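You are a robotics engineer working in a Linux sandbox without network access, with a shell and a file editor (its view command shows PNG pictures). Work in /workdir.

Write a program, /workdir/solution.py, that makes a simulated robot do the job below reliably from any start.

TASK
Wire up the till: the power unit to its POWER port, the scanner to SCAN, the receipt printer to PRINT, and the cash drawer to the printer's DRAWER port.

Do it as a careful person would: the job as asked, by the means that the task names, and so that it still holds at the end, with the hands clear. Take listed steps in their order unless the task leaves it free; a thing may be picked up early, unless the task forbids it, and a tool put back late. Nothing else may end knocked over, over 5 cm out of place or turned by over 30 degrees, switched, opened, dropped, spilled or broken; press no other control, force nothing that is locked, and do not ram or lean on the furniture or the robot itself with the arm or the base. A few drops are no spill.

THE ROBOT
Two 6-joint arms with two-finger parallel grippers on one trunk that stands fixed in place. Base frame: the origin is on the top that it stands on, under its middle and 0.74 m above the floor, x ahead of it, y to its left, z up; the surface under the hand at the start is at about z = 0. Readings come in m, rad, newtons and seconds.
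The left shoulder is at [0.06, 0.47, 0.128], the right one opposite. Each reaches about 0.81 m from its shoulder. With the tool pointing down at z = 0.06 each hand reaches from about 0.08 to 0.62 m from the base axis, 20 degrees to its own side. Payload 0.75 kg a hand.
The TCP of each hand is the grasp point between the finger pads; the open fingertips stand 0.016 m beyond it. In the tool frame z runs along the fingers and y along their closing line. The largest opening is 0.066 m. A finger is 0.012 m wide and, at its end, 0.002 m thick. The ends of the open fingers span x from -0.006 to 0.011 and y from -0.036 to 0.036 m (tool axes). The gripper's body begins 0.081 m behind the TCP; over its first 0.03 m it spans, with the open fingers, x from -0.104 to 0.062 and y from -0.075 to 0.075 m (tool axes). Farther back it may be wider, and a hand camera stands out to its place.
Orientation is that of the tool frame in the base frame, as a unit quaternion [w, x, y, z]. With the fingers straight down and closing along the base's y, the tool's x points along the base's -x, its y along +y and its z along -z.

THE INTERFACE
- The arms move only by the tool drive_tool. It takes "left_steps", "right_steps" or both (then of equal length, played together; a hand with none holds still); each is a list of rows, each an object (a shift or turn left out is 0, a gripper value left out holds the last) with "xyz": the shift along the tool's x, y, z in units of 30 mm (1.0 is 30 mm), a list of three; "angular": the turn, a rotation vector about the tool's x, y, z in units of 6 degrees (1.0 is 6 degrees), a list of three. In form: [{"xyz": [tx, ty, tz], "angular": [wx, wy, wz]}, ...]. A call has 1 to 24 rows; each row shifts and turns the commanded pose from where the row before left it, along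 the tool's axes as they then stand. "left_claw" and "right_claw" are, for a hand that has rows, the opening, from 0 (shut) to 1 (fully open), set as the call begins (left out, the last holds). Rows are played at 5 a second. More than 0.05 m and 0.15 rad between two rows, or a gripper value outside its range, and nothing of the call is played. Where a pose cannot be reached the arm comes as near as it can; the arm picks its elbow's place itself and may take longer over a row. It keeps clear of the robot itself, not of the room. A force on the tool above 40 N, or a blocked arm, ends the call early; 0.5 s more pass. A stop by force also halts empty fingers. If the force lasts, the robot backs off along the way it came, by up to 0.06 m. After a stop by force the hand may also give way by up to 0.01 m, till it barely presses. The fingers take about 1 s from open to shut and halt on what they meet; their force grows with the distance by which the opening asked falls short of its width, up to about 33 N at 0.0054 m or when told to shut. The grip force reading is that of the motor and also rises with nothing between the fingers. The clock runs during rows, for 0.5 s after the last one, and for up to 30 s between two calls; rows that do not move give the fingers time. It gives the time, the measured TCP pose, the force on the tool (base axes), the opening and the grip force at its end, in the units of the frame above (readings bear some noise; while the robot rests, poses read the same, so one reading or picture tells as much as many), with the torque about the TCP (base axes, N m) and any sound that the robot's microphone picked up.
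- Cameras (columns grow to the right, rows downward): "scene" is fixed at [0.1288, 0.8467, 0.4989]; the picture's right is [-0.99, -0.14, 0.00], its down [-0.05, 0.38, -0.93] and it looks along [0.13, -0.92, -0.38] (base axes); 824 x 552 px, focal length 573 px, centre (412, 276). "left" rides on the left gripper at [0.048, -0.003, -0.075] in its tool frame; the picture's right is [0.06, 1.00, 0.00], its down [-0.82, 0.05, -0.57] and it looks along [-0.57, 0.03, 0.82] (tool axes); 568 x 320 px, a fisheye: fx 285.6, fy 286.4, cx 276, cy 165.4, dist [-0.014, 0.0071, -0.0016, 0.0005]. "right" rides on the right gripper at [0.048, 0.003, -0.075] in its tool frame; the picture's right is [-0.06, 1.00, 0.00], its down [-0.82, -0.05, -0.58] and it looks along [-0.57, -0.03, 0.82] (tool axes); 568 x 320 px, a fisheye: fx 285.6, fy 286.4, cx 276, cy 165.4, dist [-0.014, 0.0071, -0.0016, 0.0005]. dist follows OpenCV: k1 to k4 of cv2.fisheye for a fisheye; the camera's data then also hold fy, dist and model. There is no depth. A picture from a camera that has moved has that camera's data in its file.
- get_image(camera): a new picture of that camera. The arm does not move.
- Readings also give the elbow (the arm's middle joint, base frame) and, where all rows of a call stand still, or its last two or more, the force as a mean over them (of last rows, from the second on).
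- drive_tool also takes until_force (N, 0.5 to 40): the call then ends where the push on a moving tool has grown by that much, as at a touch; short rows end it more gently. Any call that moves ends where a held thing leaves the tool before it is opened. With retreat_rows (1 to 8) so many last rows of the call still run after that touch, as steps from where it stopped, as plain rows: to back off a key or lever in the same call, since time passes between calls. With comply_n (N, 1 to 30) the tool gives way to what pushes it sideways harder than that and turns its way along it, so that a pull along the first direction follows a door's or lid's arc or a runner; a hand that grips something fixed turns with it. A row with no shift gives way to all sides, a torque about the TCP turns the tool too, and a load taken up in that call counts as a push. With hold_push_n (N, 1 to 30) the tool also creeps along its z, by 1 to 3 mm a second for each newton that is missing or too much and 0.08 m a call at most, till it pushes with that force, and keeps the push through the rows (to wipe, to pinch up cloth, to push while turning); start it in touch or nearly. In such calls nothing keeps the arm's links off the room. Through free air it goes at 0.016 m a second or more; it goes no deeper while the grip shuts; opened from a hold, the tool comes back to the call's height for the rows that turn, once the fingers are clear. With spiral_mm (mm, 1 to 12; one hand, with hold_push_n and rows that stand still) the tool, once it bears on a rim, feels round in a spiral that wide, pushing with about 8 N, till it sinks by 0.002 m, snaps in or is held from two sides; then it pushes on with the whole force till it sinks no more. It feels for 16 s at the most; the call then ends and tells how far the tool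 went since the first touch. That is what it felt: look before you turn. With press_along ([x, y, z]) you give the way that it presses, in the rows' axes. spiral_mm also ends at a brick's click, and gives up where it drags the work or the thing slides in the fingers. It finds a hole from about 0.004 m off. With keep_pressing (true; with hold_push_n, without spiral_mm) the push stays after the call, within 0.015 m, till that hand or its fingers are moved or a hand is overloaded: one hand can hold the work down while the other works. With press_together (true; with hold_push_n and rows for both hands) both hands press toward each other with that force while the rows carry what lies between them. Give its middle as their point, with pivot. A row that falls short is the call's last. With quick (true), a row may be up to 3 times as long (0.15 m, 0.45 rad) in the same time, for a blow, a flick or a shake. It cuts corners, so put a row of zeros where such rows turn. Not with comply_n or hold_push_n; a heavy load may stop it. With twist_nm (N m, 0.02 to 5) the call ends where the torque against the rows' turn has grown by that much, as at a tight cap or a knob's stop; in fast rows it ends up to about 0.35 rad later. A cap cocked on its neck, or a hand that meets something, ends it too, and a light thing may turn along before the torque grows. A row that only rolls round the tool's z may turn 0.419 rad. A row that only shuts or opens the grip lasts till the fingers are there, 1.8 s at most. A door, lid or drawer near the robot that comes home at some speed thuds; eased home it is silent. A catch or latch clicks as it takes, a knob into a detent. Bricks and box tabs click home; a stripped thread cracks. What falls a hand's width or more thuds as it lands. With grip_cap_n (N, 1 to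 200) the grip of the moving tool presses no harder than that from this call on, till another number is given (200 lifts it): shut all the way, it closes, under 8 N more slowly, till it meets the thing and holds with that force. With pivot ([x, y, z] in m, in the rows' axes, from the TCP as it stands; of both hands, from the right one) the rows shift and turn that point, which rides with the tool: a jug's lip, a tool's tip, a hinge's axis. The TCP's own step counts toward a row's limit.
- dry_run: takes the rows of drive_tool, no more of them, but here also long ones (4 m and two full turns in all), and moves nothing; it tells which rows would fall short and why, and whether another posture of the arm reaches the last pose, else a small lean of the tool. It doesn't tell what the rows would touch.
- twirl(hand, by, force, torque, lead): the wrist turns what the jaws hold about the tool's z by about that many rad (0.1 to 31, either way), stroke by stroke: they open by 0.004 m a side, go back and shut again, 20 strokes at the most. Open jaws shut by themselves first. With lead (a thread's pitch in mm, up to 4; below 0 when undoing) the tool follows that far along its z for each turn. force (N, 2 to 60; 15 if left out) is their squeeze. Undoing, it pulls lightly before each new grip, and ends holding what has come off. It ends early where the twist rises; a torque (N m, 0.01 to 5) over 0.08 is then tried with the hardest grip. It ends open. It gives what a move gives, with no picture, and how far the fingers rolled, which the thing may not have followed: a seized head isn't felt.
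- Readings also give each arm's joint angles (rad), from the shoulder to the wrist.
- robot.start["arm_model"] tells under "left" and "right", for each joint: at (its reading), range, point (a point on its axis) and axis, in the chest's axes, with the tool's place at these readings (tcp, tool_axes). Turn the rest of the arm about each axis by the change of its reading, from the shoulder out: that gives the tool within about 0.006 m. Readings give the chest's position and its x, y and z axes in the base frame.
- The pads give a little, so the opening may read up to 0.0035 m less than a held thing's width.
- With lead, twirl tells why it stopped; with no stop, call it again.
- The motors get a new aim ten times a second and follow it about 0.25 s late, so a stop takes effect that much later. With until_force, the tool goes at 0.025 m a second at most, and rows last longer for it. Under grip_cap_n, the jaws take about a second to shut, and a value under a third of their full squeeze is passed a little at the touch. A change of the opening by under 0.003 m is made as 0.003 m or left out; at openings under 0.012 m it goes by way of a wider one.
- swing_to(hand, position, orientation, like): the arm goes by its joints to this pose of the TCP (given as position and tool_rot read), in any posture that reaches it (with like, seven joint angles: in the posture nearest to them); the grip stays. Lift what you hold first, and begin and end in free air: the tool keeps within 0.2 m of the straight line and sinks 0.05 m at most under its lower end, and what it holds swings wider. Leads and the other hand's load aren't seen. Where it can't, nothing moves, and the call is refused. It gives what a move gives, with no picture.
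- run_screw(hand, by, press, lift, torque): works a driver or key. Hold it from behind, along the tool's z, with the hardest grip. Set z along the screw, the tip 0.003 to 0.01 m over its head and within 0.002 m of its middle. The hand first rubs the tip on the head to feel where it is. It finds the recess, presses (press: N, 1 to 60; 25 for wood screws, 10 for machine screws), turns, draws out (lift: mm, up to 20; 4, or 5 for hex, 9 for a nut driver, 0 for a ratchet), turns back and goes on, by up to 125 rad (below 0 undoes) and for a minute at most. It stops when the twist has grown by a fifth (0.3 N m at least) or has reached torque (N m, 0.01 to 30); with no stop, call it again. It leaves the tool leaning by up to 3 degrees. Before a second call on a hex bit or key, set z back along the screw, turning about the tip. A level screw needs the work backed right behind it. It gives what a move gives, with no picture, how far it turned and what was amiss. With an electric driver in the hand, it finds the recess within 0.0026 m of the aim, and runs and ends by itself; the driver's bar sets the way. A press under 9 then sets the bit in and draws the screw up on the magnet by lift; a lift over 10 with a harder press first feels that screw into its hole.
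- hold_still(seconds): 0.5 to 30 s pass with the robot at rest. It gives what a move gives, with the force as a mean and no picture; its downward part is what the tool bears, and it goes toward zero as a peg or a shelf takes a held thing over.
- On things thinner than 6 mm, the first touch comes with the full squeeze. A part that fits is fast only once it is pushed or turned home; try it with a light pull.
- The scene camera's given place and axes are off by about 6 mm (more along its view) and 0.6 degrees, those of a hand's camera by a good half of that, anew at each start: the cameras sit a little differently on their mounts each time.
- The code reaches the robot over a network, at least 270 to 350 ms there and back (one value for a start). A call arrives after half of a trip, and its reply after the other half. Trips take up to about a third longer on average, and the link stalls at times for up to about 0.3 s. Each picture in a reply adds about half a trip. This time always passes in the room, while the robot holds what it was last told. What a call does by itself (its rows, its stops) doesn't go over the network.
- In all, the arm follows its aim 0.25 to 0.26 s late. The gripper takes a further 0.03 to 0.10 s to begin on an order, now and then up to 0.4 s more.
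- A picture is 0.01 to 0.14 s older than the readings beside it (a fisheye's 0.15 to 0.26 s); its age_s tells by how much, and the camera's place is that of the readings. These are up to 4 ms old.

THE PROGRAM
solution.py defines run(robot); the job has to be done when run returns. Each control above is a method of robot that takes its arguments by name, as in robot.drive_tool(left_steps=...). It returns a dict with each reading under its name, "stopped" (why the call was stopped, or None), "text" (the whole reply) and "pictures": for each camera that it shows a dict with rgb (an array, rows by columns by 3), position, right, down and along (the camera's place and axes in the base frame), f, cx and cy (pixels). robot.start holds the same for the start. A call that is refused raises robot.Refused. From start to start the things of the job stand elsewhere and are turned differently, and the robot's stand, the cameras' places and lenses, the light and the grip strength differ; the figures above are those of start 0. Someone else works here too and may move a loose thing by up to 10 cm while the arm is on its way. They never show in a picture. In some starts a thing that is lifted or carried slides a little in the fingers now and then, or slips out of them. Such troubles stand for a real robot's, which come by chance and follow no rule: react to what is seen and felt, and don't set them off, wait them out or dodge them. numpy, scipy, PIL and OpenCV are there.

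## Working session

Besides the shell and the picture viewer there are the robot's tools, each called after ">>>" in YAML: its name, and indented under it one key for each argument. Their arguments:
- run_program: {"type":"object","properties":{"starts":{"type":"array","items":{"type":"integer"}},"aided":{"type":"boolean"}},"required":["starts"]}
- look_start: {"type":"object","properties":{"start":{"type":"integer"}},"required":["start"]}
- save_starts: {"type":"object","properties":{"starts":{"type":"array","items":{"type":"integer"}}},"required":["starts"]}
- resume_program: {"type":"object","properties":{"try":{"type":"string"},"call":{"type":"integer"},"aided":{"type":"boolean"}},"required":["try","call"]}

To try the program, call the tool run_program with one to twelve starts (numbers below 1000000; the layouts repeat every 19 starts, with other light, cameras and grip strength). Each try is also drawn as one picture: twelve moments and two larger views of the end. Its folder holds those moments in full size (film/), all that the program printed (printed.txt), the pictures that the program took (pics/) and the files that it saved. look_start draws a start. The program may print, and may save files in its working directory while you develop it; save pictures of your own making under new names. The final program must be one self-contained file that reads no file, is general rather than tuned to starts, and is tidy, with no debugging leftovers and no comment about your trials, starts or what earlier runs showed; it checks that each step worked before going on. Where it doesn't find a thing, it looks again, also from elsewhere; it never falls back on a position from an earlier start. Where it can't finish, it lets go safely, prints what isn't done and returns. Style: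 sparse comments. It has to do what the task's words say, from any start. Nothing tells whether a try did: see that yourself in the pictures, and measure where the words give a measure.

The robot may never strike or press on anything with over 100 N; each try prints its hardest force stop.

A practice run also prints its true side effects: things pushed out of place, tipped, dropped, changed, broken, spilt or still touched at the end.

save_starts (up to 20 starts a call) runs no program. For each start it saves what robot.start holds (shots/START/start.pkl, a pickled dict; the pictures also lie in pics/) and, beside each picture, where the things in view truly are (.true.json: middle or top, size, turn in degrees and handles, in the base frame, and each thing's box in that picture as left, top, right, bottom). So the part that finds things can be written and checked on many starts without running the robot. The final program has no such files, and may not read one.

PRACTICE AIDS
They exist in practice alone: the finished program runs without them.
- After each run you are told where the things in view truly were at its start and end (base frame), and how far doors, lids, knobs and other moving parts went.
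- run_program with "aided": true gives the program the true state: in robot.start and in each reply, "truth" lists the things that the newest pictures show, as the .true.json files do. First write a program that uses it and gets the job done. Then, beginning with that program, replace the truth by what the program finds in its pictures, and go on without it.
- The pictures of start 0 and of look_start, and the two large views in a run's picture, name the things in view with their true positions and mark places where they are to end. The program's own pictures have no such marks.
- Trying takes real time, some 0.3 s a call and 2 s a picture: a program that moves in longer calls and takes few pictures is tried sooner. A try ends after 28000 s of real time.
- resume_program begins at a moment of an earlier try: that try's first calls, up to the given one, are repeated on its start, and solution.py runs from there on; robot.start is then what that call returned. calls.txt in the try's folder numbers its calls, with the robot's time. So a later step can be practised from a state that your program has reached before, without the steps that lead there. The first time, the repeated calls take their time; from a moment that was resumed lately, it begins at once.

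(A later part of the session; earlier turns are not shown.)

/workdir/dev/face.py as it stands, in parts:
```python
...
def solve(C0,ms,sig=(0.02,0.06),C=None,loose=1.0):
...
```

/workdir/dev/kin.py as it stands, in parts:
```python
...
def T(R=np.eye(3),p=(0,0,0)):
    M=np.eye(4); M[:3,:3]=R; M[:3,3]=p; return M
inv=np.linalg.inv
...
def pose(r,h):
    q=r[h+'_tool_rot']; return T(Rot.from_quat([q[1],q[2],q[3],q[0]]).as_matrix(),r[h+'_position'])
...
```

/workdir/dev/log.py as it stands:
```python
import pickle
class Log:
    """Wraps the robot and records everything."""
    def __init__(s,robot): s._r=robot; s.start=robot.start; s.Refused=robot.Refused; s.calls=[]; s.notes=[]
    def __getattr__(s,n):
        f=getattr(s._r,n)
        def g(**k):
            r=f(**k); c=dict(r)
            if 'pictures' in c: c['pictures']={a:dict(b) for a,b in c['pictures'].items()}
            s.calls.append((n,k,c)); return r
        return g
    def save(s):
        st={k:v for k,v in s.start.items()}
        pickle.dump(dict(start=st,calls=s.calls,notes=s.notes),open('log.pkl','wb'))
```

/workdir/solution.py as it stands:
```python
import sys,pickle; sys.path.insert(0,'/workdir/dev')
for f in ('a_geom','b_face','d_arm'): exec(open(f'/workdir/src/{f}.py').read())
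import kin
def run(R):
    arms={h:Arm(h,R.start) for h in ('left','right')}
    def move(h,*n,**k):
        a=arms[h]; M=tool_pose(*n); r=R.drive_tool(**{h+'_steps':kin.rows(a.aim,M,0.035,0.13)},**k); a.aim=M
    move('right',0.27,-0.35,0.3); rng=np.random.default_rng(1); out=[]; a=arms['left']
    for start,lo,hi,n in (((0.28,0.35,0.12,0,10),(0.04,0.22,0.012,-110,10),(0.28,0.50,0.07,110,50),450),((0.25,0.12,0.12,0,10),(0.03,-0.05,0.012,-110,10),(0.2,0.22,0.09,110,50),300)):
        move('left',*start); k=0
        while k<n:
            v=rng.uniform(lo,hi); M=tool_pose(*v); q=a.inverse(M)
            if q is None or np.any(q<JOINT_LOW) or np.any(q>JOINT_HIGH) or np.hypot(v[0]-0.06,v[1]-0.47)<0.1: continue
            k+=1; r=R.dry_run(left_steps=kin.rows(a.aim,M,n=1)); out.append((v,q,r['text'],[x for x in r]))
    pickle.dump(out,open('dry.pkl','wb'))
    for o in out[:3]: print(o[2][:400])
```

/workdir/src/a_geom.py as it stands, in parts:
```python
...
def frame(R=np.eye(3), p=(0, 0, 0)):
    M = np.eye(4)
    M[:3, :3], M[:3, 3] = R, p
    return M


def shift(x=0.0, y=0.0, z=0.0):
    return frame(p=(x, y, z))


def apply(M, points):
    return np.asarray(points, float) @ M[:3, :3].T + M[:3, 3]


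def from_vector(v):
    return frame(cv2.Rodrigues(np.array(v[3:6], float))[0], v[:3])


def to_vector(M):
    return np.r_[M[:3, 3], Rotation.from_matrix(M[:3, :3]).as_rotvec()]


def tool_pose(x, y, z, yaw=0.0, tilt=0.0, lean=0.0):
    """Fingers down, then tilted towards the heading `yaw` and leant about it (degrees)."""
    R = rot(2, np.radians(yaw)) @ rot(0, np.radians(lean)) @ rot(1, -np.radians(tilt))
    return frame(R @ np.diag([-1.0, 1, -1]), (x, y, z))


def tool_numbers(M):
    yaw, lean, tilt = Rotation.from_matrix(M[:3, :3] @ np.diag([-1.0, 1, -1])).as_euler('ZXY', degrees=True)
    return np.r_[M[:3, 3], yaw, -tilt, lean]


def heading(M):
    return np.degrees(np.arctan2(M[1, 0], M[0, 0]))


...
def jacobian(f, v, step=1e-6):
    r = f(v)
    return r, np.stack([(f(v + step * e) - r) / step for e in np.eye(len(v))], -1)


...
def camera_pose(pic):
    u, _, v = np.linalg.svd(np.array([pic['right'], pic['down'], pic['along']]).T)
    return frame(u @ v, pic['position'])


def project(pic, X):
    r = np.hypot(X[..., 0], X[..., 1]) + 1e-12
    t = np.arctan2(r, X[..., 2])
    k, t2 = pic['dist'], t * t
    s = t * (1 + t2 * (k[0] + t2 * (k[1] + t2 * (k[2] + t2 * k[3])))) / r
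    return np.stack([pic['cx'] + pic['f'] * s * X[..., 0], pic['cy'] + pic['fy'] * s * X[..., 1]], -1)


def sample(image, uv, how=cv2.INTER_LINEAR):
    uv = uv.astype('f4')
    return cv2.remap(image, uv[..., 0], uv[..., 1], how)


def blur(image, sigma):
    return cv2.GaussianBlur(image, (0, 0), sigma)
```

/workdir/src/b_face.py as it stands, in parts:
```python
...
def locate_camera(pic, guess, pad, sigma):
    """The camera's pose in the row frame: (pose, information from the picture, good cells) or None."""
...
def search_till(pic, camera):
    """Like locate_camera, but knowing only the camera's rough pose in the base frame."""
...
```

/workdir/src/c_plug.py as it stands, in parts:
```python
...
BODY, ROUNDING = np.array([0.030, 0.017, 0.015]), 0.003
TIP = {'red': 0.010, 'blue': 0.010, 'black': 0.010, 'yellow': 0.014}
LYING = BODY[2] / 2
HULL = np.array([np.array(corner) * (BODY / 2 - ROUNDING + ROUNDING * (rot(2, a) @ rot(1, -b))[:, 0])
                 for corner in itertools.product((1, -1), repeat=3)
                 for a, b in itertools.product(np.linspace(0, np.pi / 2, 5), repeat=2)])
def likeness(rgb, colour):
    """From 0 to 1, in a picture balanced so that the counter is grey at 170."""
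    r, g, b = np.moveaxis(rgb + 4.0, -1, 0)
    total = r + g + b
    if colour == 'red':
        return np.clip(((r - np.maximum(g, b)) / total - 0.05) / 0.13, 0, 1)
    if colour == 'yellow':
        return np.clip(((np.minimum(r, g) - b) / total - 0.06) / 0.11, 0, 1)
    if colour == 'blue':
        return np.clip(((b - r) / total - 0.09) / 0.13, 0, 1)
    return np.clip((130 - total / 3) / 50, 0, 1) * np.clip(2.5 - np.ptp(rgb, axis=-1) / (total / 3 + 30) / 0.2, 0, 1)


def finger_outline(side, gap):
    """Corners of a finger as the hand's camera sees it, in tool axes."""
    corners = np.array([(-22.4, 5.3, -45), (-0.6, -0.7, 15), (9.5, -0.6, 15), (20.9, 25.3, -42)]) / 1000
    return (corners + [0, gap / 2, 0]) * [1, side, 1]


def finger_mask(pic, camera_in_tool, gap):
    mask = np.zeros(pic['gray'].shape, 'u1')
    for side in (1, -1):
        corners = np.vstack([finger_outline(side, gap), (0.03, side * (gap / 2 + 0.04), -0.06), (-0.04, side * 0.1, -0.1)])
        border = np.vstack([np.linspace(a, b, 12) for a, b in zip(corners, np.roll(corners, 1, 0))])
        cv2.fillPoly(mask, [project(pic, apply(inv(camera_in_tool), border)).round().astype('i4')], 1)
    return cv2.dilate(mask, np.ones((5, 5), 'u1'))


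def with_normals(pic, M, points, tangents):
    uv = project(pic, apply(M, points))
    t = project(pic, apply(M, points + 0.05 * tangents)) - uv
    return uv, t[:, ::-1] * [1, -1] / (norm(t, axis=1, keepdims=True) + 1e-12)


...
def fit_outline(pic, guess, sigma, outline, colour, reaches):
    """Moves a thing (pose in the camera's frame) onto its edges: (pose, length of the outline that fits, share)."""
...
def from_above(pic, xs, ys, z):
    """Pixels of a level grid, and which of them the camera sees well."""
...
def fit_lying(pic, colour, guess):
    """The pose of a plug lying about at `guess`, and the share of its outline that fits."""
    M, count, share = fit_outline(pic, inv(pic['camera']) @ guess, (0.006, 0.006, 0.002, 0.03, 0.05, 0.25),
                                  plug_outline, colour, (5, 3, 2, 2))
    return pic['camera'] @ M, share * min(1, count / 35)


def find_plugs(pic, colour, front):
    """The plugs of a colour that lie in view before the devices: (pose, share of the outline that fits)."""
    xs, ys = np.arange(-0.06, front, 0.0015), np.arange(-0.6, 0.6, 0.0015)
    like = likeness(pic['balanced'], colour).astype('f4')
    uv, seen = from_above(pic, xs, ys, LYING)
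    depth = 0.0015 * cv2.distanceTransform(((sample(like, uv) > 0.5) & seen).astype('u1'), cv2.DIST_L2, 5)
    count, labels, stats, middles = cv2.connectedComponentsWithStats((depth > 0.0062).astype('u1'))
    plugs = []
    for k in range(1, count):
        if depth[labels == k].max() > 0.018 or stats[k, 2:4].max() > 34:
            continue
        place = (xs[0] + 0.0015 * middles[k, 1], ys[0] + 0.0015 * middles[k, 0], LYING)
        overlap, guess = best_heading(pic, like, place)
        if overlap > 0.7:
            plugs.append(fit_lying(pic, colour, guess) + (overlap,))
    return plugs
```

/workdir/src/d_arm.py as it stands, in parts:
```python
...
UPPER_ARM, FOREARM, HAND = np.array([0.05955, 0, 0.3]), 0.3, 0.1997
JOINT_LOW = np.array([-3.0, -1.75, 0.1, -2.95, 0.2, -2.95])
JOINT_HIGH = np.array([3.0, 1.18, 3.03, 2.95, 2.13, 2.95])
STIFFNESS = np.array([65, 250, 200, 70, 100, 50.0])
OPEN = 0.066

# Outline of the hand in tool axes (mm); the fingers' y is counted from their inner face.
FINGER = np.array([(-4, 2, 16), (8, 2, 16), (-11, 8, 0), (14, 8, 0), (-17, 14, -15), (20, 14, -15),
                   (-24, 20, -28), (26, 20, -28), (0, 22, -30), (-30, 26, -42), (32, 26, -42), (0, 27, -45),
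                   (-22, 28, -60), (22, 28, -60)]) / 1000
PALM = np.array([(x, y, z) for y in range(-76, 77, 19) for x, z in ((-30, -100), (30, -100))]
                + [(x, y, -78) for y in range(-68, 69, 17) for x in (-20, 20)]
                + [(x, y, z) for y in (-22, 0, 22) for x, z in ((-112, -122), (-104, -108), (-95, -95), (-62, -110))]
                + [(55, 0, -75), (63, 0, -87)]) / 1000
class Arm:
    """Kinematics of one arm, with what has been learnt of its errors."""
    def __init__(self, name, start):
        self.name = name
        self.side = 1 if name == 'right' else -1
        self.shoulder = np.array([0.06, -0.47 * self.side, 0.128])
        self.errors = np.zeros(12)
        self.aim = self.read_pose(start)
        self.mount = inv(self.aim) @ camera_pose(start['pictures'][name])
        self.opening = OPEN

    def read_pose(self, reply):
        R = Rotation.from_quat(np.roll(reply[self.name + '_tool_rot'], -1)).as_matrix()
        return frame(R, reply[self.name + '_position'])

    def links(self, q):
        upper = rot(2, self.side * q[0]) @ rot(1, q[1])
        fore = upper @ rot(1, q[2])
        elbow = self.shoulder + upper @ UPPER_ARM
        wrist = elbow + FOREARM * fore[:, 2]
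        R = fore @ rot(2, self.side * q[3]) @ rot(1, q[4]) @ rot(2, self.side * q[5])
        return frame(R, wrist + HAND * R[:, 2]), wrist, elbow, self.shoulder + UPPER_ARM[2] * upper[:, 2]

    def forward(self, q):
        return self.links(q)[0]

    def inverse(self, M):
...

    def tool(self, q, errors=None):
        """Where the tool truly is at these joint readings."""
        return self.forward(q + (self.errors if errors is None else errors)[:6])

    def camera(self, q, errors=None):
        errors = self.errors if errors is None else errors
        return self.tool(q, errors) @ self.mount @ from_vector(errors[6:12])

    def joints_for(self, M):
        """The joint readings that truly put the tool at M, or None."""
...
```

```bash
cd /workdir; python3 - <<'E'
s=open('src/d_arm.py').read()
s=s.replace("JOINT_LOW = np.array([-3.0, -1.75, 0.1, -2.95, 0.2, -2.95])","JOINT_LOW = np.array([-3.0, -1.75, 0.5, -2.95, 0.2, -2.98])")
s=s.replace("JOINT_HIGH = np.array([3.0, 1.18, 3.03, 2.95, 2.13, 2.95])","JOINT_HIGH = np.array([3.0, 1.18, 3.03, 2.95, 2.13, 2.98])")
s=s.replace("OPEN = 0.066\n","STICKING = np.array([3.5, 7, 6.5, 2.5, 2.2, 5]) / 1000\nERROR_SPREAD = np.array([15, 10, 10, 50, 20, 60, 3.5, 3.5, 3.5, 4, 4, 4]) / 1000\nOPEN = 0.066\n")
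s=s.replace("""        self.aim = self.read_pose(start)
        self.mount = inv(self.aim) @ camera_pose(start['pictures'][name])
        self.opening = OPEN

    def read_pose(self, reply):
        R = Rotation.from_quat(np.roll(reply[self.name + '_tool_rot'], -1)).as_matrix()
        return frame(R, reply[self.name + '_position'])
""","""        self.read(start)
        self.aim = self.q.copy()
        self.slack = np.zeros(6)
        self.mount = inv(self.forward(self.q)) @ camera_pose(start['pictures'][name])
        self.eye = None
        self.held = None

    def read(self, reply):
        R = Rotation.from_quat(np.roll(reply[self.name + '_tool_rot'], -1)).as_matrix()
        self.q = self.inverse(frame(R, reply[self.name + '_position']))
        if self.q is None:
            self.q = np.delete(reply[self.name + '_joint angles'], 2)
        self.force = np.array(reply[self.name + '_ft_force'])
        self.gap = reply[self.name + '_finger_gap']
""")
s=s.replace("""    def tool(self, q, errors=None):
        \"\"\"Where the tool truly is at these joint readings.\"\"\"
        return self.forward(q + (self.errors if errors is None else errors)[:6])

    def camera(self, q, errors=None):
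        errors = self.errors if errors is None else errors
        return self.tool(q, errors) @ self.mount @ from_vector(errors[6:12])
""","""    def tool(self, q=None):
        \"\"\"Where the tool truly is, now or at other joint readings.\"\"\"
        return self.forward((self.q if q is None else q) + self.errors[:6])

    def camera(self, q, errors):
        return self.forward(q + errors[:6]) @ self.mount @ from_vector(errors[6:])

    def camera_in_tool(self):
        return self.mount @ from_vector(self.errors[6:])

    def rates(self, q):
        \"\"\"The tool's shift and turn in base axes for each joint.\"\"\"
        back = frame(self.forward(q)[:3, :3].T)
        return jacobian(lambda v: to_vector(self.forward(v) @ back), q)[1]
""")
s=s.rstrip('\n')+'''

    def line(self, start, goal, step):
        """Joint readings along a straight move of the tool, or None."""
        a, b = tool_numbers(start), tool_numbers(goal)
        count = int(max(norm(b[:3] - a[:3]) / step, norm(b[3:] - a[3:]) / (220 * step))) + 1
        path = [self.joints_for(tool_pose(*n)) for n in np.linspace(a, b, count + 1)]
        if any(q is None for q in path) or abs(np.diff(path, axis=0)).max() > 0.6:
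            return None
        return path[1:]

    def swing(self, a, b):
        """Joint readings evenly between a and b, close enough to be rows."""
        poses = [self.forward(q) for q in np.linspace(a, b, 7)]
        steps = np.array([to_vector(inv(A) @ B) for A, B in zip(poses, poses[1:])])
        count = int(6 * max(norm(steps[:, :3], axis=1).max() / 0.035, norm(steps[:, 3:], axis=1).max() / 0.13)) + 1
        return list(np.linspace(a, b, count + 1)[1:])

    def rows(self, start, path):
        poses = [self.forward(q) for q in [start] + list(path)]
        steps = [to_vector(inv(A) @ B) for A, B in zip(poses, poses[1:])]
        return [{'xyz': list(v[:3] / 0.03), 'angular': list(v[3:] / np.radians(6))} for v in steps]

    def shape(self, q, gap):
        """Balls that cover the arm: centres and radii. The hand's outline comes first."""
        M, wrist, elbow, top = self.links(q + self.errors[:6])
        finger = FINGER + [0, gap / 2, 0]
        hand = apply(M, np.vstack([finger, finger * [1, -1, 1], PALM]))
        fore = np.vstack([apply(M, [(0, 0, -0.125), (0, 0, -0.165)]), np.linspace(wrist, elbow, 7)])
        across = 0.045 * rot(2, self.side * q[0])[:, 1]
        beam = [top + across, top - across, elbow + across, elbow - across]
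        return np.vstack([hand, fore, beam]), np.r_[np.zeros(len(hand)), np.full(len(fore), 0.037), np.full(4, 0.013)]


'''
open('src/d_arm.py','w').write(s)
s=open('src/c_plug.py').read()
s=s.replace("""        if overlap > 0.7:
            plugs.append(fit_lying(pic, colour, guess) + (overlap,))
""","""        if overlap > 0.75:
            M, share = fit_lying(pic, colour, guess)
            if share > 0.55 and share + overlap > 1.6:
                plugs.append((M, share))
""")
s=s.replace("""        corners = np.vstack([finger_outline(side, gap), (0.03, side * (gap / 2 + 0.04), -0.06), (-0.04, side * 0.1, -0.1)])
""","""        root = np.array([(0.036, gap / 2 + 0.032, -0.045), (0.04, 0.1, -0.06), (-0.04, 0.1, -0.1)]) * [1, side, 1]
        corners = np.vstack([finger_outline(side, gap), root])
""")
open('src/c_plug.py','w').write(s)
E
cat > src/e_rig.py <<'E'
# ---------------------------------------------------------------- moving and looking
# What stands on the counter, in the row frame (mm): x from, x to, y from, y to, height.
FURNITURE = np.array([
    (0, 130, 270, 350, 82), (0, 100, 153, 237, 80), (14, 90, 163, 227, 168),
    (0, 250, -110, 110, 78), (95, 250, -135, 135, 335),
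    (0, 180, -275, -145, 96), (15, 160, -267, -153, 118), (0, 300, -498, -312, 92),
    (65, 400, 345, 700, 330), (-400, 400, 505, 800, 90), (-900, 900, -900, -660, 2000)]) / 1000
MAST = np.array([(0, 0, 0), (-0.27, 0, 0.5)])
PARKED = {'left': (0.23, 0.42, 0.24, -20), 'right': (0.30, -0.45, 0.22, 0)}
# Views of the faces for learning an arm's errors: row x and y, height, yaw, tilt, lean.
SURVEY = {
    'left': [(-0.10, -0.06, 0.08, -25, 25, 10), (-0.10, 0, 0.08, 25, 40, 0), (-0.12, 0, 0.10, 65, 25, 0),
             (-0.09, 0.195, 0.08, 15, 35, -15), (-0.07, 0.29, 0.08, 0, 22, 0), (-0.12, 0.15, 0.10, -65, 25, 0)],
    'right': [(-0.10, -0.03, 0.08, 25, 40, 0), (-0.12, -0.2, 0.10, 65, 25, 0), (-0.08, -0.177, 0.07, 0, 35, 15),
              (-0.06, -0.34, 0.07, 0, 35, 0), (-0.10, -0.243, 0.08, -20, 25, -15), (-0.12, -0.2, 0.10, -65, 25, 0)]}


class Trouble(Exception):
    """A step did not work."""


class Rig:
    """Both arms in front of the devices: safe moves, pictures, and calibration."""

    def __init__(self, robot):
        self.robot = robot
        self.left, self.right = self.arms = Arm('left', robot.start), Arm('right', robot.start)
        self.row = shift(0.28, 0.075, PORT_HEIGHT)
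        self.views = []
        self.whites = {}

    def port(self, name):
        return self.row @ shift(y=PORTS[name][0] / 1000)

    def clearance(self, arm, q, gap):
        """The arm's distance from the furniture, the hand's height, and its distance from the robot's body."""
        centres, radii = arm.shape(q, gap)
        x, y, _ = apply(inv(self.row), centres).T[:, :, None]
        x0, x1, y0, y1, top = FURNITURE.T
        out = np.stack([np.maximum(x0 - x, x - x1), np.maximum(y0 - y, y - y1), centres[:, 2:] - top])
        room = (norm(np.maximum(out, 0), axis=0) + np.minimum(out.max(0), 0)).min(1) - radii
        hand = centres[radii == 0]
        base = norm(hand - np.minimum(arm.shoulder, hand * [0, 0, 1] + [9, 9, 0]), axis=1).min() - 0.085
        mast = norm(centres - np.outer(np.clip(centres @ MAST[1] / (MAST[1] @ MAST[1]), 0, 1), MAST[1]), axis=1) - radii
        return np.array([room.min(), hand[:, 2].min(), min(base, mast.min() - 0.03)])

    def is_clear(self, arm, path, gap, room, floor):
        return path is not None and all(np.all(self.clearance(arm, q, gap) > (room, floor, 0)) for q in path)

    def accepts(self, arm, path):
        """Whether the robot itself would take this path; it is asked only near its own body."""
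        if min(self.clearance(arm, q, OPEN)[2] for q in path) > 0.06:
            return True
        path = arm.swing(arm.aim, path[0]) + list(path)
        path = [path[round(i)] for i in np.linspace(len(path) - 1, 0, min(len(path), 24))[::-1]]
        try:
            return 'fall short' not in self.robot.dry_run(**{arm.name + '_steps': arm.rows(arm.aim, path)})['text']
        except self.robot.Refused:
            return False

    def play(self, arm, aims, gap=None, rest=1):
        """Sends the arm through these joint aims."""
        aims = [q for a, b in zip([arm.aim] + aims, aims) for q in arm.swing(a, b)] + [(aims or [arm.aim])[-1]] * rest
        for i in range(0, len(aims), 24):
            order = {arm.name + '_steps': arm.rows(arm.aim, aims[i:i + 24])}
            if gap is not None:
                order[arm.name + '_claw'] = gap / OPEN
            try:
                reply = self.robot.drive_tool(**order)
            except self.robot.Refused as refusal:
                raise Trouble(f'a move was refused: {refusal}')
            for q in aims[i:i + 24]:
                arm.slack, arm.aim = np.clip(arm.slack + q - arm.aim, -STICKING, STICKING), q
            for each in self.arms:
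                each.read(reply)
            if reply['stopped'] or 'out of reach' in reply['text']:
                for each in self.arms if reply['stopped'] else [arm]:
                    each.aim, each.slack = each.q.copy(), np.zeros(6)
                raise Trouble(reply['stopped'] or 'a pose was out of reach')

    def glide(self, arm, goal, step=0.008):
        """A short straight move that allows for the joints' sticking."""
        path = arm.line(arm.tool(), goal, step)
        if path is None:
            raise Trouble('a pose was out of reach')
        change = path[-1] - arm.q
        loosen = np.where(abs(change) > 0.0008, STICKING * np.sign(change) - arm.slack, 0)
        self.play(arm, [arm.aim + loosen + q - arm.q for q in path])

    def settle(self, arm, goal, tolerance, tries=3):
        for _ in range(tries):
            if norm(arm.tool()[:3, 3] - goal[:3, 3]) < tolerance:
                break
            self.glide(arm, goal)
        return norm(arm.tool()[:3, 3] - goal[:3, 3])

    def route(self, arm, goal, gap=OPEN):
        """The legs of a free move to the tool pose `goal`, or None."""
        def escapes(q):
            found = [(0, [q])]
            for x, z in ((0, 0.05), (-0.05, 0.05), (0, 0.12), (-0.07, 0.12), (0, 0.2)):
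                via = arm.joints_for(shift(x, 0, z) @ arm.tool(q))
                if via is not None and abs(via - q).max() < 1.5:
                    found.append((np.hypot(x, z), [q, via]))
            return found

        end = arm.joints_for(goal)
        if end is None or not self.is_clear(arm, [end], gap, 0.004, 0.005):
            return None
        least = np.minimum(self.clearance(arm, arm.aim, gap), self.clearance(arm, end, gap)) - 0.002
        least = np.minimum(least, (0.018, 0.05, 0.01))
        hub = arm.joints_for(tool_pose(0.24, -0.14 * arm.side, 0.16, 30 * arm.side, 10))
        choices = [(a + b + c, up + middle + down[::-1]) for a, up in escapes(arm.aim) for b, down in escapes(end)
                   for c, middle in ((0, []), (0.3, [hub]))]
        asked = 0
        for _, stops in sorted(choices, key=lambda choice: choice[0]):
            legs = [arm.swing(a, b) for a, b in zip(stops, stops[1:])]
            if all(np.all(self.clearance(arm, q, gap) > least) for leg in legs for q in leg):
                if self.accepts(arm, sum(legs, [])):
                    return legs
                asked += 1
                if asked == 3:
                    break
        return None

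    def travel(self, arm, goal, gap=OPEN):
        """Parks the other arm and makes a free move if there is a way."""
        self.park(self.left if arm is self.right else self.right)
        legs = self.route(arm, goal, max(gap, arm.gap))
        for leg in legs or []:
            self.play(arm, leg, gap, rest=leg is legs[-1])
        if legs and abs(arm.gap - gap) > 0.002:
            self.play(arm, [], gap, rest=3)
        return legs is not None

    def park(self, arm):
        goal = tool_pose(*PARKED[arm.name])
        if norm(arm.tool()[:3, 3] - goal[:3, 3]) > 0.04:
            for leg in self.route(arm, goal) or []:
                self.play(arm, leg, rest=0)

    def look(self, arm):
        pic = dict(self.robot.get_image(camera=arm.name)['pictures'][arm.name])
        q = arm.inverse(camera_pose(pic) @ inv(arm.mount))
        pic['q'] = arm.q if q is None else q
        pic['camera'] = arm.camera(pic['q'], arm.errors)
        pic['gray'] = pic['rgb'][..., :2].astype('f4').mean(-1)
        pic['free'] = 1 - finger_mask(pic, arm.camera_in_tool(), arm.gap)
        uv, seen = from_above(pic, np.arange(0.05, self.row[0, 3] - 0.01, 0.005), np.arange(-0.45, 0.45, 0.005), 0)
        counter = sample(pic['rgb'], uv)[seen].astype('f4')
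        if len(counter) > 200:
            self.whites[arm] = np.median(counter[counter.sum(1) >= np.median(counter.sum(1))], 0)
        white = self.whites.get(arm, np.percentile(pic['rgb'], 85, axis=(0, 1)))
        pic['balanced'] = blur(pic['rgb'] * (170 / white).astype('f4'), 0.6)
        return pic

    def learn(self, arm=None, pic=None, fit=None):
        """Adds a view of the faces, and fits the row's place and the arms' errors to all views."""
        if fit:
            spread = 2 * inv(fit[1] + np.diag(np.repeat([0.02, 0.06], 3) ** -2.0))
            spread += np.diag(np.repeat([0.0007, 0.003], 3) ** 2)
            self.views.append((arm, pic['q'], fit[0], np.linalg.cholesky(inv(spread)).T))

        def unpack(v):
            return frame(rot(2, v[3]), v[:3]), {self.left: v[4:16], self.right: v[16:]}

        def misses(v):
            row, errors = unpack(v)
            out = [(v - np.r_[0.35, 0.05, PORT_HEIGHT, np.zeros(25)]) / np.r_[1, 1, 0.0005, 0.005, ERROR_SPREAD, ERROR_SPREAD]]
            out += [(errors[a][6:9] - a.eye) / 0.0007 for a in self.arms if a.eye is not None]
            for a, q, seen, weight in self.views:
                r = weight @ to_vector(inv(row @ seen) @ a.camera(q, errors[a]))
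                out.append(r / (1 + r @ r / 25) ** 0.25)
            return np.concatenate(out)

        v = np.r_[self.row[:3, 3], np.radians(heading(self.row)), self.left.errors, self.right.errors]
        for _ in range(8):
            r, J = jacobian(misses, v)
            v = v - np.linalg.lstsq(J, r, rcond=None)[0]
        self.row, errors = unpack(v)
        for each in self.arms:
            each.errors = errors[each]

    def find_eye(self, arm, pics):
        """Measures where the camera sits against the open fingers, which stay dark in all pictures."""
        brightest = np.sort([pic['balanced'].mean(-1) for pic in pics], 0)[-2 if len(pics) > 5 else -1]
        points, tangents = [], []
        for side in (1, -1):
            corners = finger_outline(side, OPEN)
            for k, span in enumerate(((0.62, 0.97, 14), (0.15, 0.85, 8), (0.04, 0.3, 14))):
                points += list(corners[k] + np.outer(np.linspace(*span), corners[k + 1] - corners[k]))
                tangents += [side * (corners[k + 1] - corners[k])] * span[2]
        points, tangents = np.array(points), np.array(tangents)
        M, _, share = fit_outline(dict(pics[0], balanced=np.dstack([brightest] * 3)), inv(arm.mount),
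                                  (0.004, 0.004, 0.004, 0.002, 0.002, 0.002),
                                  lambda pic, M: (points, *with_normals(pic, M, points, tangents)), 'black', (24, 12, 6, 3, 2))
        if share > 0.7:
            arm.eye = to_vector(inv(arm.mount) @ inv(M))[:3]
            self.learn()

    def calibrate(self, arm):
        """Finds the till with this arm's camera, then learns the arm's errors from several views."""
        for y, z, yaw in ((0.08, 0.14, 5), (0.02, 0.12, 0), (0.13, 0.12, 0), (0.05, 0.17, 15), (-0.05, 0.13, 10)):
            if self.travel(arm, tool_pose(0.2, y - 0.04 * arm.side, z, yaw * arm.side, 25)):
                pic = self.look(arm)
                fit = search_till(pic, pic['camera'])
                if fit and fit[2] >= 18:
                    break
        else:
            raise Trouble('the till was not found')
        self.learn(arm, pic, fit)
        pics = [pic]
        for x, y, z, *angles in SURVEY[arm.name]:
            if self.travel(arm, tool_pose(self.row[0, 3] + x, self.row[1, 3] + y, z, *angles)):
                pics.append(self.look(arm))
                fit = locate_camera(pics[-1], inv(self.row) @ pics[-1]['camera'], 20, (0.02, 0.06))
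                if fit and fit[2] >= 14:
                    self.learn(arm, pics[-1], fit)
        self.find_eye(arm, pics)


E
cat > src/f_job.py <<'E'
# ---------------------------------------------------------------- the job
LEADS = (('red', 'OUT', 'POWER'), ('blue', 'SCANNER', 'SCAN'), ('black', 'PRINTER', 'PRINT'), ('yellow', 'LOCK', 'DRAWER'))
PINCH = np.array([0.004, 0, 0.011])
TETHER = 0.38


def grasp_pose(plug, along, skew, tilt, lean, gap, height):
    """The tool pinching a lying plug `along` from its middle, with the fingertips `height` over its underside."""
    M = tool_pose(0, 0, 0, heading(plug) + skew, tilt, lean)
    lowest = apply(M, [(0.0105, side * (gap / 2 + 0.001), 0.016) for side in (1, -1)])[:, 2].min()
    place = apply(plug, (along, 0, 0))
    z = max(place[2] - LYING, 0) + height - lowest
    M[:3, 3] = *(place - apply(M, PINCH))[:2], z
    return M


def squared(held):
    """A plug's pose in the tool once the pads have lined it up."""
    x = held[:3, 0] * [1, 0, 1]
    x /= norm(x)
    return frame(np.c_[x, (0, 1, 0), np.cross(x, (0, 1, 0))], held[:3, 3] * [1, 0, 1])


class Job(Rig):

    def __init__(self, robot):
        super().__init__(robot)
        self.seated = {}
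        self.pictures = []
        self.failures = []
        self.random = np.random.default_rng(0)

    def seat(self, port, colour, depth=None):
        """The pose of a plug whose tip is `depth` inside a port, or fully home."""
        return self.port(port) @ shift(-BODY[0] / 2 + (0 if depth is None else depth - TIP[colour]))

    # ---- finding

    def scan(self, arm, colour):
        """Takes a picture and returns the loose plugs of a colour in it."""
        pic = self.look(arm)
        for port, each in self.seated.items():
            X = apply(inv(pic['camera']) @ self.seat(port, each), 1.25 * HULL[::6])
            if X[:, 2].min() > 0.02:
                cv2.fillConvexPoly(pic['free'], cv2.convexHull(project(pic, X).astype('i4')), 0)
        self.pictures.append(pic)
        return [M for M, _ in find_plugs(pic, colour, self.row[0, 3] - 0.003)]

    def search(self, colour, y, wanted):
        """Looks over the counter, beginning round y, until so many loose plugs of a colour are seen."""
        front, plugs = self.row[0, 3], []
        views = [(front - 0.10, y, 0.22, 0), (front - 0.2, y, 0.22, 0), (front - 0.10, y - 0.15, 0.2, 0),
                 (front - 0.10, y + 0.15, 0.2, 0), (0.1, y, 0.22, 0)]
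        views += [(x, across, 0.17, yaw) for across in sorted(np.arange(-0.4, 0.45, 0.16), key=lambda v: abs(v - y))
                  for x, yaw in ((front - 0.08, 90 * np.sign(-across)), (0.16, 0), (front - 0.06, 0))]
        for x, across, z, yaw in views:
            across = np.clip(across, -0.36, 0.36) + self.random.uniform(-0.01, 0.01)
            arms = self.arms if across > 0 else self.arms[::-1]
            arm = next((a for a in arms for tilt, drop in ((0, 0), (0, 0.06), (15, 0.08))
                        if self.travel(a, tool_pose(x, across, z - drop, yaw, tilt))), None)
            if arm:
                for M in self.scan(arm, colour):
                    plugs = [P for P in plugs if norm(P[:3, 3] - M[:3, 3]) > 0.016] + [M]
            if len(plugs) >= wanted:
                break
        return plugs

    def inspect(self, arm, colour, plug):
        """Looks at a plug from close above and returns its pose."""
        for tilt, turn, distance in sorted(itertools.product((0, 15, 30), (0, 20, -20, 45, -45, 90, -90), (0.09, 0.12)),
                                           key=lambda v: v[0] / 15 + abs(v[1]) / 25 + v[2] * 20):
            if self.travel(arm, tool_pose(*plug[:3, 3], heading(plug) + turn, tilt) @ shift(z=-distance)):
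                break
        else:
            raise Trouble('no close look at the plug')
        found = min(self.scan(arm, colour), key=lambda M: norm(M[:3, 3] - plug[:3, 3]), default=None)
        if found is None or norm(found[:3, 3] - plug[:3, 3]) > 0.13:
            raise Trouble('the plug is not where it was seen')
        return found

    def crowding(self, plug, colour):
        """A function that tells how much of some points is covered by leads other than this plug."""
        layers = []
        for pic in self.pictures[-4:]:
            to_camera = inv(pic['camera'])
            own = np.zeros_like(pic['free'])
            for part in (1.15 * HULL[::6], HULL[::6] * (0.9, 0.5, 0.6) + (-0.028, 0, -0.001), HULL[::6] * (0.6, 0.8, 0.7) + (0.022, 0, 0)):
                X = apply(to_camera @ plug, part)
                if X[:, 2].min() > 0.02:
                    cv2.fillConvexPoly(own, cv2.convexHull(project(pic, X).round().astype('i4')), 1)
            cover = [likeness(pic['balanced'], c) * (1 - own * (c in (colour, 'black'))) for c in TIP]
            layers.append((pic, to_camera, np.max(cover, 0).astype('f4')))

        def covered(points):
            result = np.full(len(points), 0.1)
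            for pic, to_camera, cover in layers:
                uv = project(pic, apply(to_camera, points))[None]
                seen = sample(pic['free'], uv, cv2.INTER_NEAREST)[0] > 0
                result[seen] = sample(cover, uv)[0, seen]
            return result.mean()

        return covered

    # ---- planning

    def port_path(self, arm, colour, port, held):
        """The arm's joints in front of a port and at it, if it can put a plug in that it holds so."""
        path = [arm.joints_for(self.seat(port, colour, depth) @ inv(held)) for depth in (-0.012, TIP[colour])]
        if all(q is not None for q in path) and self.is_clear(arm, path, 0.028, 0.005, 0.005):
            return path
        return None

    def grasps(self, arm, colour, plug, port, covered=None):
        """Ways to take a plug, best first: (cost, tool pose, opening). With no port, just to move it."""
        alongs = (0, 0.005, -0.006) if port else (0, 0.007, -0.009, -0.021)
        tilts = (32, 24, 40, 16) if port else (20, 35, 5)
        skews = (0, 12, -12, 24, -24) + (() if port else (38, -38))
        choices = []
        for along, skew in itertools.product(alongs, skews):
            width = 0.027 + 0.0003 * abs(skew)
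            beside = between = 0
            if covered:
                x, y = (v.ravel() for v in np.meshgrid(np.linspace(-0.009, 0.007, 9), np.linspace(-1, 1, 9)))
                M = plug @ frame(rot(2, np.radians(skew)), (along, 0, 0))
                between = covered(apply(M, np.c_[1.5 * x + 0.004, 0.007 * y, 0 * x + 0.008]))
                beside = max(covered(apply(M, np.c_[x, side * (width / 2 + 0.005 * y), 0 * x - 0.003])) for side in (1, -1))
            for tilt, lean in itertools.product(tilts, (0, 8, -8, 16, -16, 24, -24)):
                M = grasp_pose(plug, along, skew, tilt, lean, width, 0.0042 if beside > 0.1 else 0.002)
                cost = abs(along) * 120 + abs(skew) / 14 + abs(lean) / 8 + abs(tilt - tilts[0]) / 12 + 5 * beside + 40 * between
                cost += sum(2 / (1 + (norm(to_vector(inv(F) @ M) / np.repeat((0.008, 0.2), 3))) ** 2) for F in self.failures)
                choices.append((cost, M, width))
        for cost, M, width in sorted(choices, key=lambda choice: choice[0]):
            path = [arm.joints_for(P) for P in (M @ shift(z=-0.045), M @ shift(z=-0.02), M, shift(z=0.03) @ M)]
            if any(q is None for q in path) or not self.is_clear(arm, path, width, 0.004, -1):
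                continue
            if port:
                goal = self.port_path(arm, colour, port, squared(inv(M) @ plug))
                if goal is None or abs(goal[0][5] - path[2][5]) > 3.6:
                    continue
                path += goal
            yield cost, M, width, path

    def best_grasp(self, arm, colour, plug, port, covered=None):
        for grasp in itertools.islice(self.grasps(arm, colour, plug, port, covered), 0, 25):
            if self.accepts(arm, grasp[3]):
                return grasp[:3]
        return np.inf, None, None

    # ---- handling

    def pick(self, arm, colour, plug, grasp, width):
        """Takes a lying plug and lifts it a little."""
        if not self.travel(arm, grasp @ shift(z=-0.045), width):
            raise Trouble('no way to the plug')
        seen, share = fit_lying(self.look(arm), colour, plug)
        moved = to_vector(inv(plug) @ seen)
        note('hover', moved * 1000, share)
        if share < 0.4 or norm(moved[:2]) > 0.007 or abs(moved[5]) > 0.2:
            raise Trouble('the plug has moved')
        self.failures.append(grasp)
        grasp = shift(*(seen - plug)[:2, 3]) @ grasp
        self.settle(arm, grasp @ shift(z=-0.02), 0.0012)
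        miss = self.settle(arm, grasp, 0.0012, tries=2)
        note('descent', (arm.tool() - grasp)[:3, 3] * 1000, arm.force)
        if miss > 0.005:
            raise Trouble('the fingers did not get down')
        self.pictures = []
        arm.held = squared(inv(arm.tool()) @ seen)
        self.play(arm, [], 0, rest=5)
        note('gap', arm.gap)
        if not 0.003 < arm.gap < 0.0175:
            raise Trouble('the fingers did not close on the plug alone')
        self.glide(arm, shift(z=0.02) @ arm.tool())

    def refit_held(self, arm, colour, pic, sigma, reaches):
        """Measures how the plug sits in the fingers."""
        eye = arm.camera_in_tool()
        M, count, share = fit_outline(pic, inv(eye) @ arm.held, sigma, plug_outline, colour, reaches)
        note('held', to_vector(inv(arm.held) @ eye @ M) * 1000, count, share, arm.gap)
        if arm.gap < 0.012 or count < 10:
            raise Trouble('the plug has slipped')
        arm.held = eye @ M

    def carry(self, arm, goal):
        """Brings the held plug to the pose `goal`, low over the counter."""
        start, end = arm.tool(arm.aim), goal @ inv(arm.held)
        a, b = tool_numbers(start), tool_numbers(end)
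        asked = 0
        for back, rise in ((0.02, 0.015), (0.05, 0.015), (0, 0.015), (0.08, 0.015), (0.04, 0.04), (0, 0.04), (0.07, 0.07)):
            x, z = self.row[0, 3] - 0.04 - back, max(a[2], b[2]) + rise
            stops = [start, tool_pose(min(a[0], x), a[1], z, *a[3:]), tool_pose(min(b[0], x), b[1], z, *b[3:]), end]
            legs = [arm.line(A, B, 0.014) for A, B in zip(stops, stops[1:])]
            if all(self.is_clear(arm, leg, 0.018, room, 0) for leg, room in zip(legs, (0, 0.012, 0.004))):
                if self.accepts(arm, sum(legs, [])):
                    for leg in legs:
                        self.play(arm, leg, rest=0)
                        if arm.gap < 0.003:
                            raise Trouble('the plug has slipped out')
                    return
                asked += 1
        raise Trouble('no way to carry the plug')

    def let_go(self, arm):
        """Sets down what the hand holds, opens it and draws it back."""
        if arm.held is not None and arm.gap > 0.003:
            tip = apply(arm.tool() @ arm.held, (0.03, 0, 0))
            if tip[0] > self.row[0, 3] - 0.015:
                self.glide(arm, shift(self.row[0, 3] - 0.02 - tip[0]) @ arm.tool())
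            lowest = min(apply(arm.tool() @ arm.held, HULL)[:, 2].min(), self.clearance(arm, arm.q, arm.gap)[1])
            self.glide(arm, shift(z=0.002 - lowest) @ arm.tool())
        self.release(arm)

    def release(self, arm):
        arm.held = None
        self.pictures = []
        self.play(arm, [], 0.027, rest=3)
        for away in (arm.tool() @ shift(z=-0.045), shift(z=0.04) @ arm.tool(), shift(-0.02, 0, 0.02) @ arm.tool()):
            path = arm.line(arm.tool(), away, 0.012)
            if self.is_clear(arm, path, 0.027, min(0.003, self.clearance(arm, arm.q, 0.027)[0] - 0.001), -1):
                return self.play(arm, path)

    def tip_pose(self, arm, colour, port):
        """Sees where the held plug's tip is, in the port's frame."""
        pic = self.look(arm)
        self.refit_held(arm, colour, pic, (0.001, 0.001, 0.001, 0.004, 0.02, 0.004), (6, 4, 2, 2))
        camera = inv(self.row) @ pic['camera']
        fit = locate_camera(pic, camera, 6, (0.002, 0.005))
        if fit:
            note('face', to_vector(inv(camera) @ fit[0]) * 1000, fit[2])
            camera = fit[0]
        return inv(self.port(port)) @ self.row @ camera @ inv(arm.camera_in_tool()) @ arm.held @ shift(BODY[0] / 2 + TIP[colour])

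    def align(self, arm, colour, port, offset):
        """Brings the tip just before the hole. Returns a function that gives the tip's pose from then on."""
        for depth in (-0.008, -0.004, -0.002, -0.002, -0.002, -0.002):
            tip = self.tip_pose(arm, colour, port)
            note('tip', to_vector(tip) * 1000)
            in_tool = inv(arm.tool()) @ self.port(port) @ tip
            if tip[0, 3] > -0.005 and norm(tip[1:3, 3] - offset) < 0.0006 and norm(to_vector(tip)[3:]) < 0.04:
                break
            self.settle(arm, self.port(port) @ shift(depth, *offset) @ inv(in_tool), 0.0005, tries=2)
        return lambda: inv(self.port(port)) @ arm.tool() @ in_tool

    def press(self, arm, colour, port, tip):
        """Pushes along the port's axis, leaning into the arm's give. Returns the depth reached."""
        aim, q, first = arm.aim, arm.q, tip()
        axes, rates = self.port(port)[:3, :3], arm.rates(arm.q)
        lever = (self.port(port) @ first - arm.tool())[:3, 3]
        load = rates.T @ np.r_[axes[:, 0], np.cross(lever, axes[:, 0])] / STIFFNESS
        ahead = np.linalg.solve(rates, np.r_[axes[:, 0], 0, 0, 0])
        aim = aim + np.where(abs(ahead) > 0.3, STICKING * np.sign(ahead) - arm.slack, 0)
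        depth, side, before = first[0, 3], np.zeros(3), arm.force
        for force in (0, 4, 9, 14, 19, 24, 28, 32, 35):
            reach = max(depth, 0.004) - first[0, 3]
            goal = aim + np.linalg.solve(rates, np.r_[axes @ (side + (reach, 0, 0)), 0, 0, 0]) + force * load
            self.play(arm, list(np.linspace(arm.aim, goal, 3)[1:]))
            now, push = tip()[:3, 3], -arm.force @ axes[:, 0]
            note('press', force, now * 1000, arm.force)
            stuck, depth = now[0] - depth < 0.0005, now[0]
            if force == 4:
                first[1:3, 3] = now[1:]
            elif force > 4:
                side[1:] -= 0.7 * (now - first[:3, 3])[1:]
            if (force >= 9 and depth < 0.002) or push > 33 or (stuck and push > 22 and depth > TIP[colour] - 0.0015):
                break
        self.play(arm, list(np.linspace(arm.aim, arm.q + aim - q, 3)[1:]))
        return depth

    def insert(self, arm, colour, port):
        """Puts the held plug into a port and lets go of it."""
        self.refit_held(arm, colour, self.look(arm), (0.003, 0.0015, 0.002, 0.01, 0.06, 0.01), (10, 6, 3, 2, 2))
        self.carry(arm, self.seat(port, colour, -0.012))
        for offset in np.array([(0, 0), (0, 1.3), (0, -1.3), (1.3, 0), (-1.3, 0)]) / 1000:
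            tip = self.align(arm, colour, port, offset)
            depth = self.press(arm, colour, port, tip)
            if depth > TIP[colour] - 0.002:
                depth = self.tip_pose(arm, colour, port)[0, 3]
                note('depth', depth * 1000)
                if depth > TIP[colour] - 0.0028:
                    return self.release(arm)
            self.settle(arm, shift(-0.008 - tip()[0, 3]) @ arm.tool(), 0.002)
        raise Trouble('the plug did not go home')

    def is_home(self, arm, colour, port):
        """Looks from above whether a plug sits right against the face."""
        seat = self.seat(port, colour)
        for back, tilt in ((0.012, 12), (0.03, 25), (0.04, 35)):
            if self.travel(arm, shift(-back) @ tool_pose(*seat[:3, 3], 0, tilt) @ shift(z=-0.055), 0.04):
                pic = self.look(arm)
                fit = locate_camera(pic, inv(self.row) @ pic['camera'], 6, (0.002, 0.005))
                camera = self.row @ fit[0] if fit else pic['camera']
                M, _, share = fit_outline(pic, inv(camera) @ seat, (0.005, 0.001, 0.0005, 0.01, 0.02, 0.02),
                                          plug_outline, colour, (8, 5, 3, 2))
                off = to_vector(inv(seat) @ camera @ M)
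                note('home', off * 1000, share)
                if share > 0.45:
                    return off[0] > -0.0025
        return False

    def move_aside(self, arm, colour, plug, port):
        """Lays a plug down where it can be taken for its port."""
        covered = self.crowding(plug, colour)
        cost, grasp, width = self.best_grasp(arm, colour, plug, None, covered)
        if grasp is None:
            raise Trouble('the plug cannot be taken')
        held = squared(inv(grasp) @ plug)
        anchors = [self.seat(p, c)[:3, 3] for p, c in self.seated.items() if c == colour]
        patch = np.array([(x, y, -0.004) for x in np.linspace(-0.025, 0.03, 12) for y in np.linspace(-0.024, 0.024, 13)])
        spots = []
        for x, y, turn in itertools.product(np.arange(-0.09, 0.16, 0.03), np.arange(-0.18, 0.19, 0.03), (0, 25, -25)):
            spot = frame(rot(2, np.radians(heading(plug) + turn)), (plug[0, 3] + x, plug[1, 3] + y, LYING))
            if np.hypot(x, y) > 0.04 and spot[0, 3] < self.row[0, 3] - 0.07 and all(norm(spot[:3, 3] - a) < TETHER for a in anchors):
                spots.append((10 * np.hypot(x, y) + abs(turn) / 40 + 25 * covered(apply(spot, patch)), spot))
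        for _, spot in sorted(spots, key=lambda s: s[0]):
            q = arm.joints_for(spot @ inv(held))
            if q is not None and self.is_clear(arm, [q], width, 0.008, -1) and self.is_handy(colour, spot, port):
                note('aside', spot[:3, 3], heading(spot), cost)
                self.pick(arm, colour, plug, grasp, width)
                self.carry(arm, shift(z=0.012) @ spot)
                self.let_go(arm)
                return spot
        raise Trouble('there is no better place for the plug')

    def is_handy(self, colour, plug, port):
        """Whether an arm could take a plug lying so with a plain grasp and put it into the port."""
        for arm, tilt in itertools.product(self.arms, (32, 24)):
            grasp = grasp_pose(plug, 0, 0, tilt, 0, 0.027, 0.002)
            q = arm.joints_for(grasp)
            if q is not None and np.all(self.clearance(arm, q, 0.027) > (0.008, -1, 0.045)):
                if self.port_path(arm, colour, port, squared(inv(grasp) @ plug)):
                    return True
        return False

    def connect_end(self, colour, ports, hint):
        """One attempt at one loose end of a lead. Returns the plug's new pose if it was only moved."""
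        ports = sorted(ports, key=lambda p: -PORTS[p][0])
        y = np.mean([self.port(p)[1, 3] for p in ports])
        plugs = [hint] if hint is not None and len(ports) == 1 else self.search(colour, y, len(ports))
        if not plugs:
            raise Trouble(f'no loose {colour} plug was found')
        plugs.sort(key=lambda M: -M[1, 3])
        if len(plugs) >= len(ports) == 2:
            pairs = [(plugs[0], ports[0]), (plugs[-1], ports[1])]
        else:
            pairs = [(M, ports[0 if heading(M) > 0 else -1]) for M in plugs]
        options = []
        for (plug, port), arm in itertools.product(pairs, self.arms):
            covered = self.crowding(plug, colour)
            cost = next(self.grasps(arm, colour, plug, port, covered), (np.inf,))[0]
            if cost > 6:
                cost = min(cost, 6 + next(self.grasps(arm, colour, plug, None, covered), (np.inf,))[0])
            options.append((cost + 2 * norm(plug[:3, 3] - arm.shoulder), arm, plug, port))
        note('options', [(round(c, 1), a.name, M[:2, 3].round(3).tolist(), round(heading(M)), p) for c, a, M, p in options])
        _, arm, plug, port = min(options, key=lambda option: option[0])
        plug = self.inspect(arm, colour, plug)
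        cost, grasp, width = self.best_grasp(arm, colour, plug, port, self.crowding(plug, colour))
        note('grasp', colour, port, arm.name, plug[:3, 3] * 1000, heading(plug), cost, None if grasp is None else tool_numbers(grasp)[3:])
        if cost > 7:
            return self.move_aside(arm, colour, plug, port)
        self.pick(arm, colour, plug, grasp, width)
        self.insert(arm, colour, port)
        if not self.is_home(arm, colour, port):
            raise Trouble('the plug is not home')
        self.seated[port] = colour
        self.failures = []

    def connect(self, colour, *ports):
        hint = None
        for _ in range(8):
            missing = [p for p in ports if p not in self.seated]
            if not missing:
                return
            try:
                hint = self.connect_end(colour, missing, hint)
            except Trouble as trouble:
                note('TROUBLE', trouble)
                hint = None
                self.recover()

    def recover(self):
        for arm in self.arms:
            if arm.held is not None or arm.tool()[2, 3] < 0.045:
                for step in (self.let_go, self.release):
                    try:
                        step(arm)
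                        break
                    except Trouble:
                        continue


def run(robot):
    job = Job(robot)
    try:
        for arm in (job.right, job.left):
            job.calibrate(arm)
        note('calib', job.row[:3, 3] * 1000, [(a.errors * 1000).round() for a in job.arms], [a.eye for a in job.arms])
        for lead in LEADS:
            job.connect(*lead)
    except Trouble as trouble:
        print('Stopped:', trouble)
    for arm in job.arms:
        job.park(arm)
    missing = [port for _, *ports in LEADS for port in ports if port not in job.seated]
    print('Not plugged in: ' + ', '.join(missing) if missing else 'All four leads are plugged in.')
E
cat > dev/stub.py <<'E'
import sys,time,traceback; sys.path.insert(0,'/workdir/dev')
from log import Log
import numpy as np
np.set_printoptions(suppress=True,precision=1,linewidth=200)
R=None
def note(*a):
    s=f'[{len(R.calls)}] '+' '.join(('%.4g'%x if isinstance(x,float) else str(x)) for x in a); R.notes.append(s)
    if a[0]=='TROUBLE': print(s[:150])
_G={'note':note}
exec(compile(SOURCE,'job','exec'),_G)
def run(robot):
    global R; R=Log(robot); t=time.process_time()
    try: _G['run'](R)
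    finally:
        R.save(); open('notes.txt','w').write('\n'.join(R.notes)+'\n'); print('cpu',round(time.process_time()-t))
E
cat > dev/build.sh <<'E'
cd /workdir; cat src/?_*.py > dev/job.py
python3 - <<'P'
s=open('/workdir/dev/job.py').read(); compile(s,'job','exec')
open('/workdir/solution.py','w').write('SOURCE='+repr(s)+'\n'+open('/workdir/dev/stub.py').read())
P
E
sh dev/build.sh; wc -l dev/job.py
```

```text
1191 dev/job.py
```

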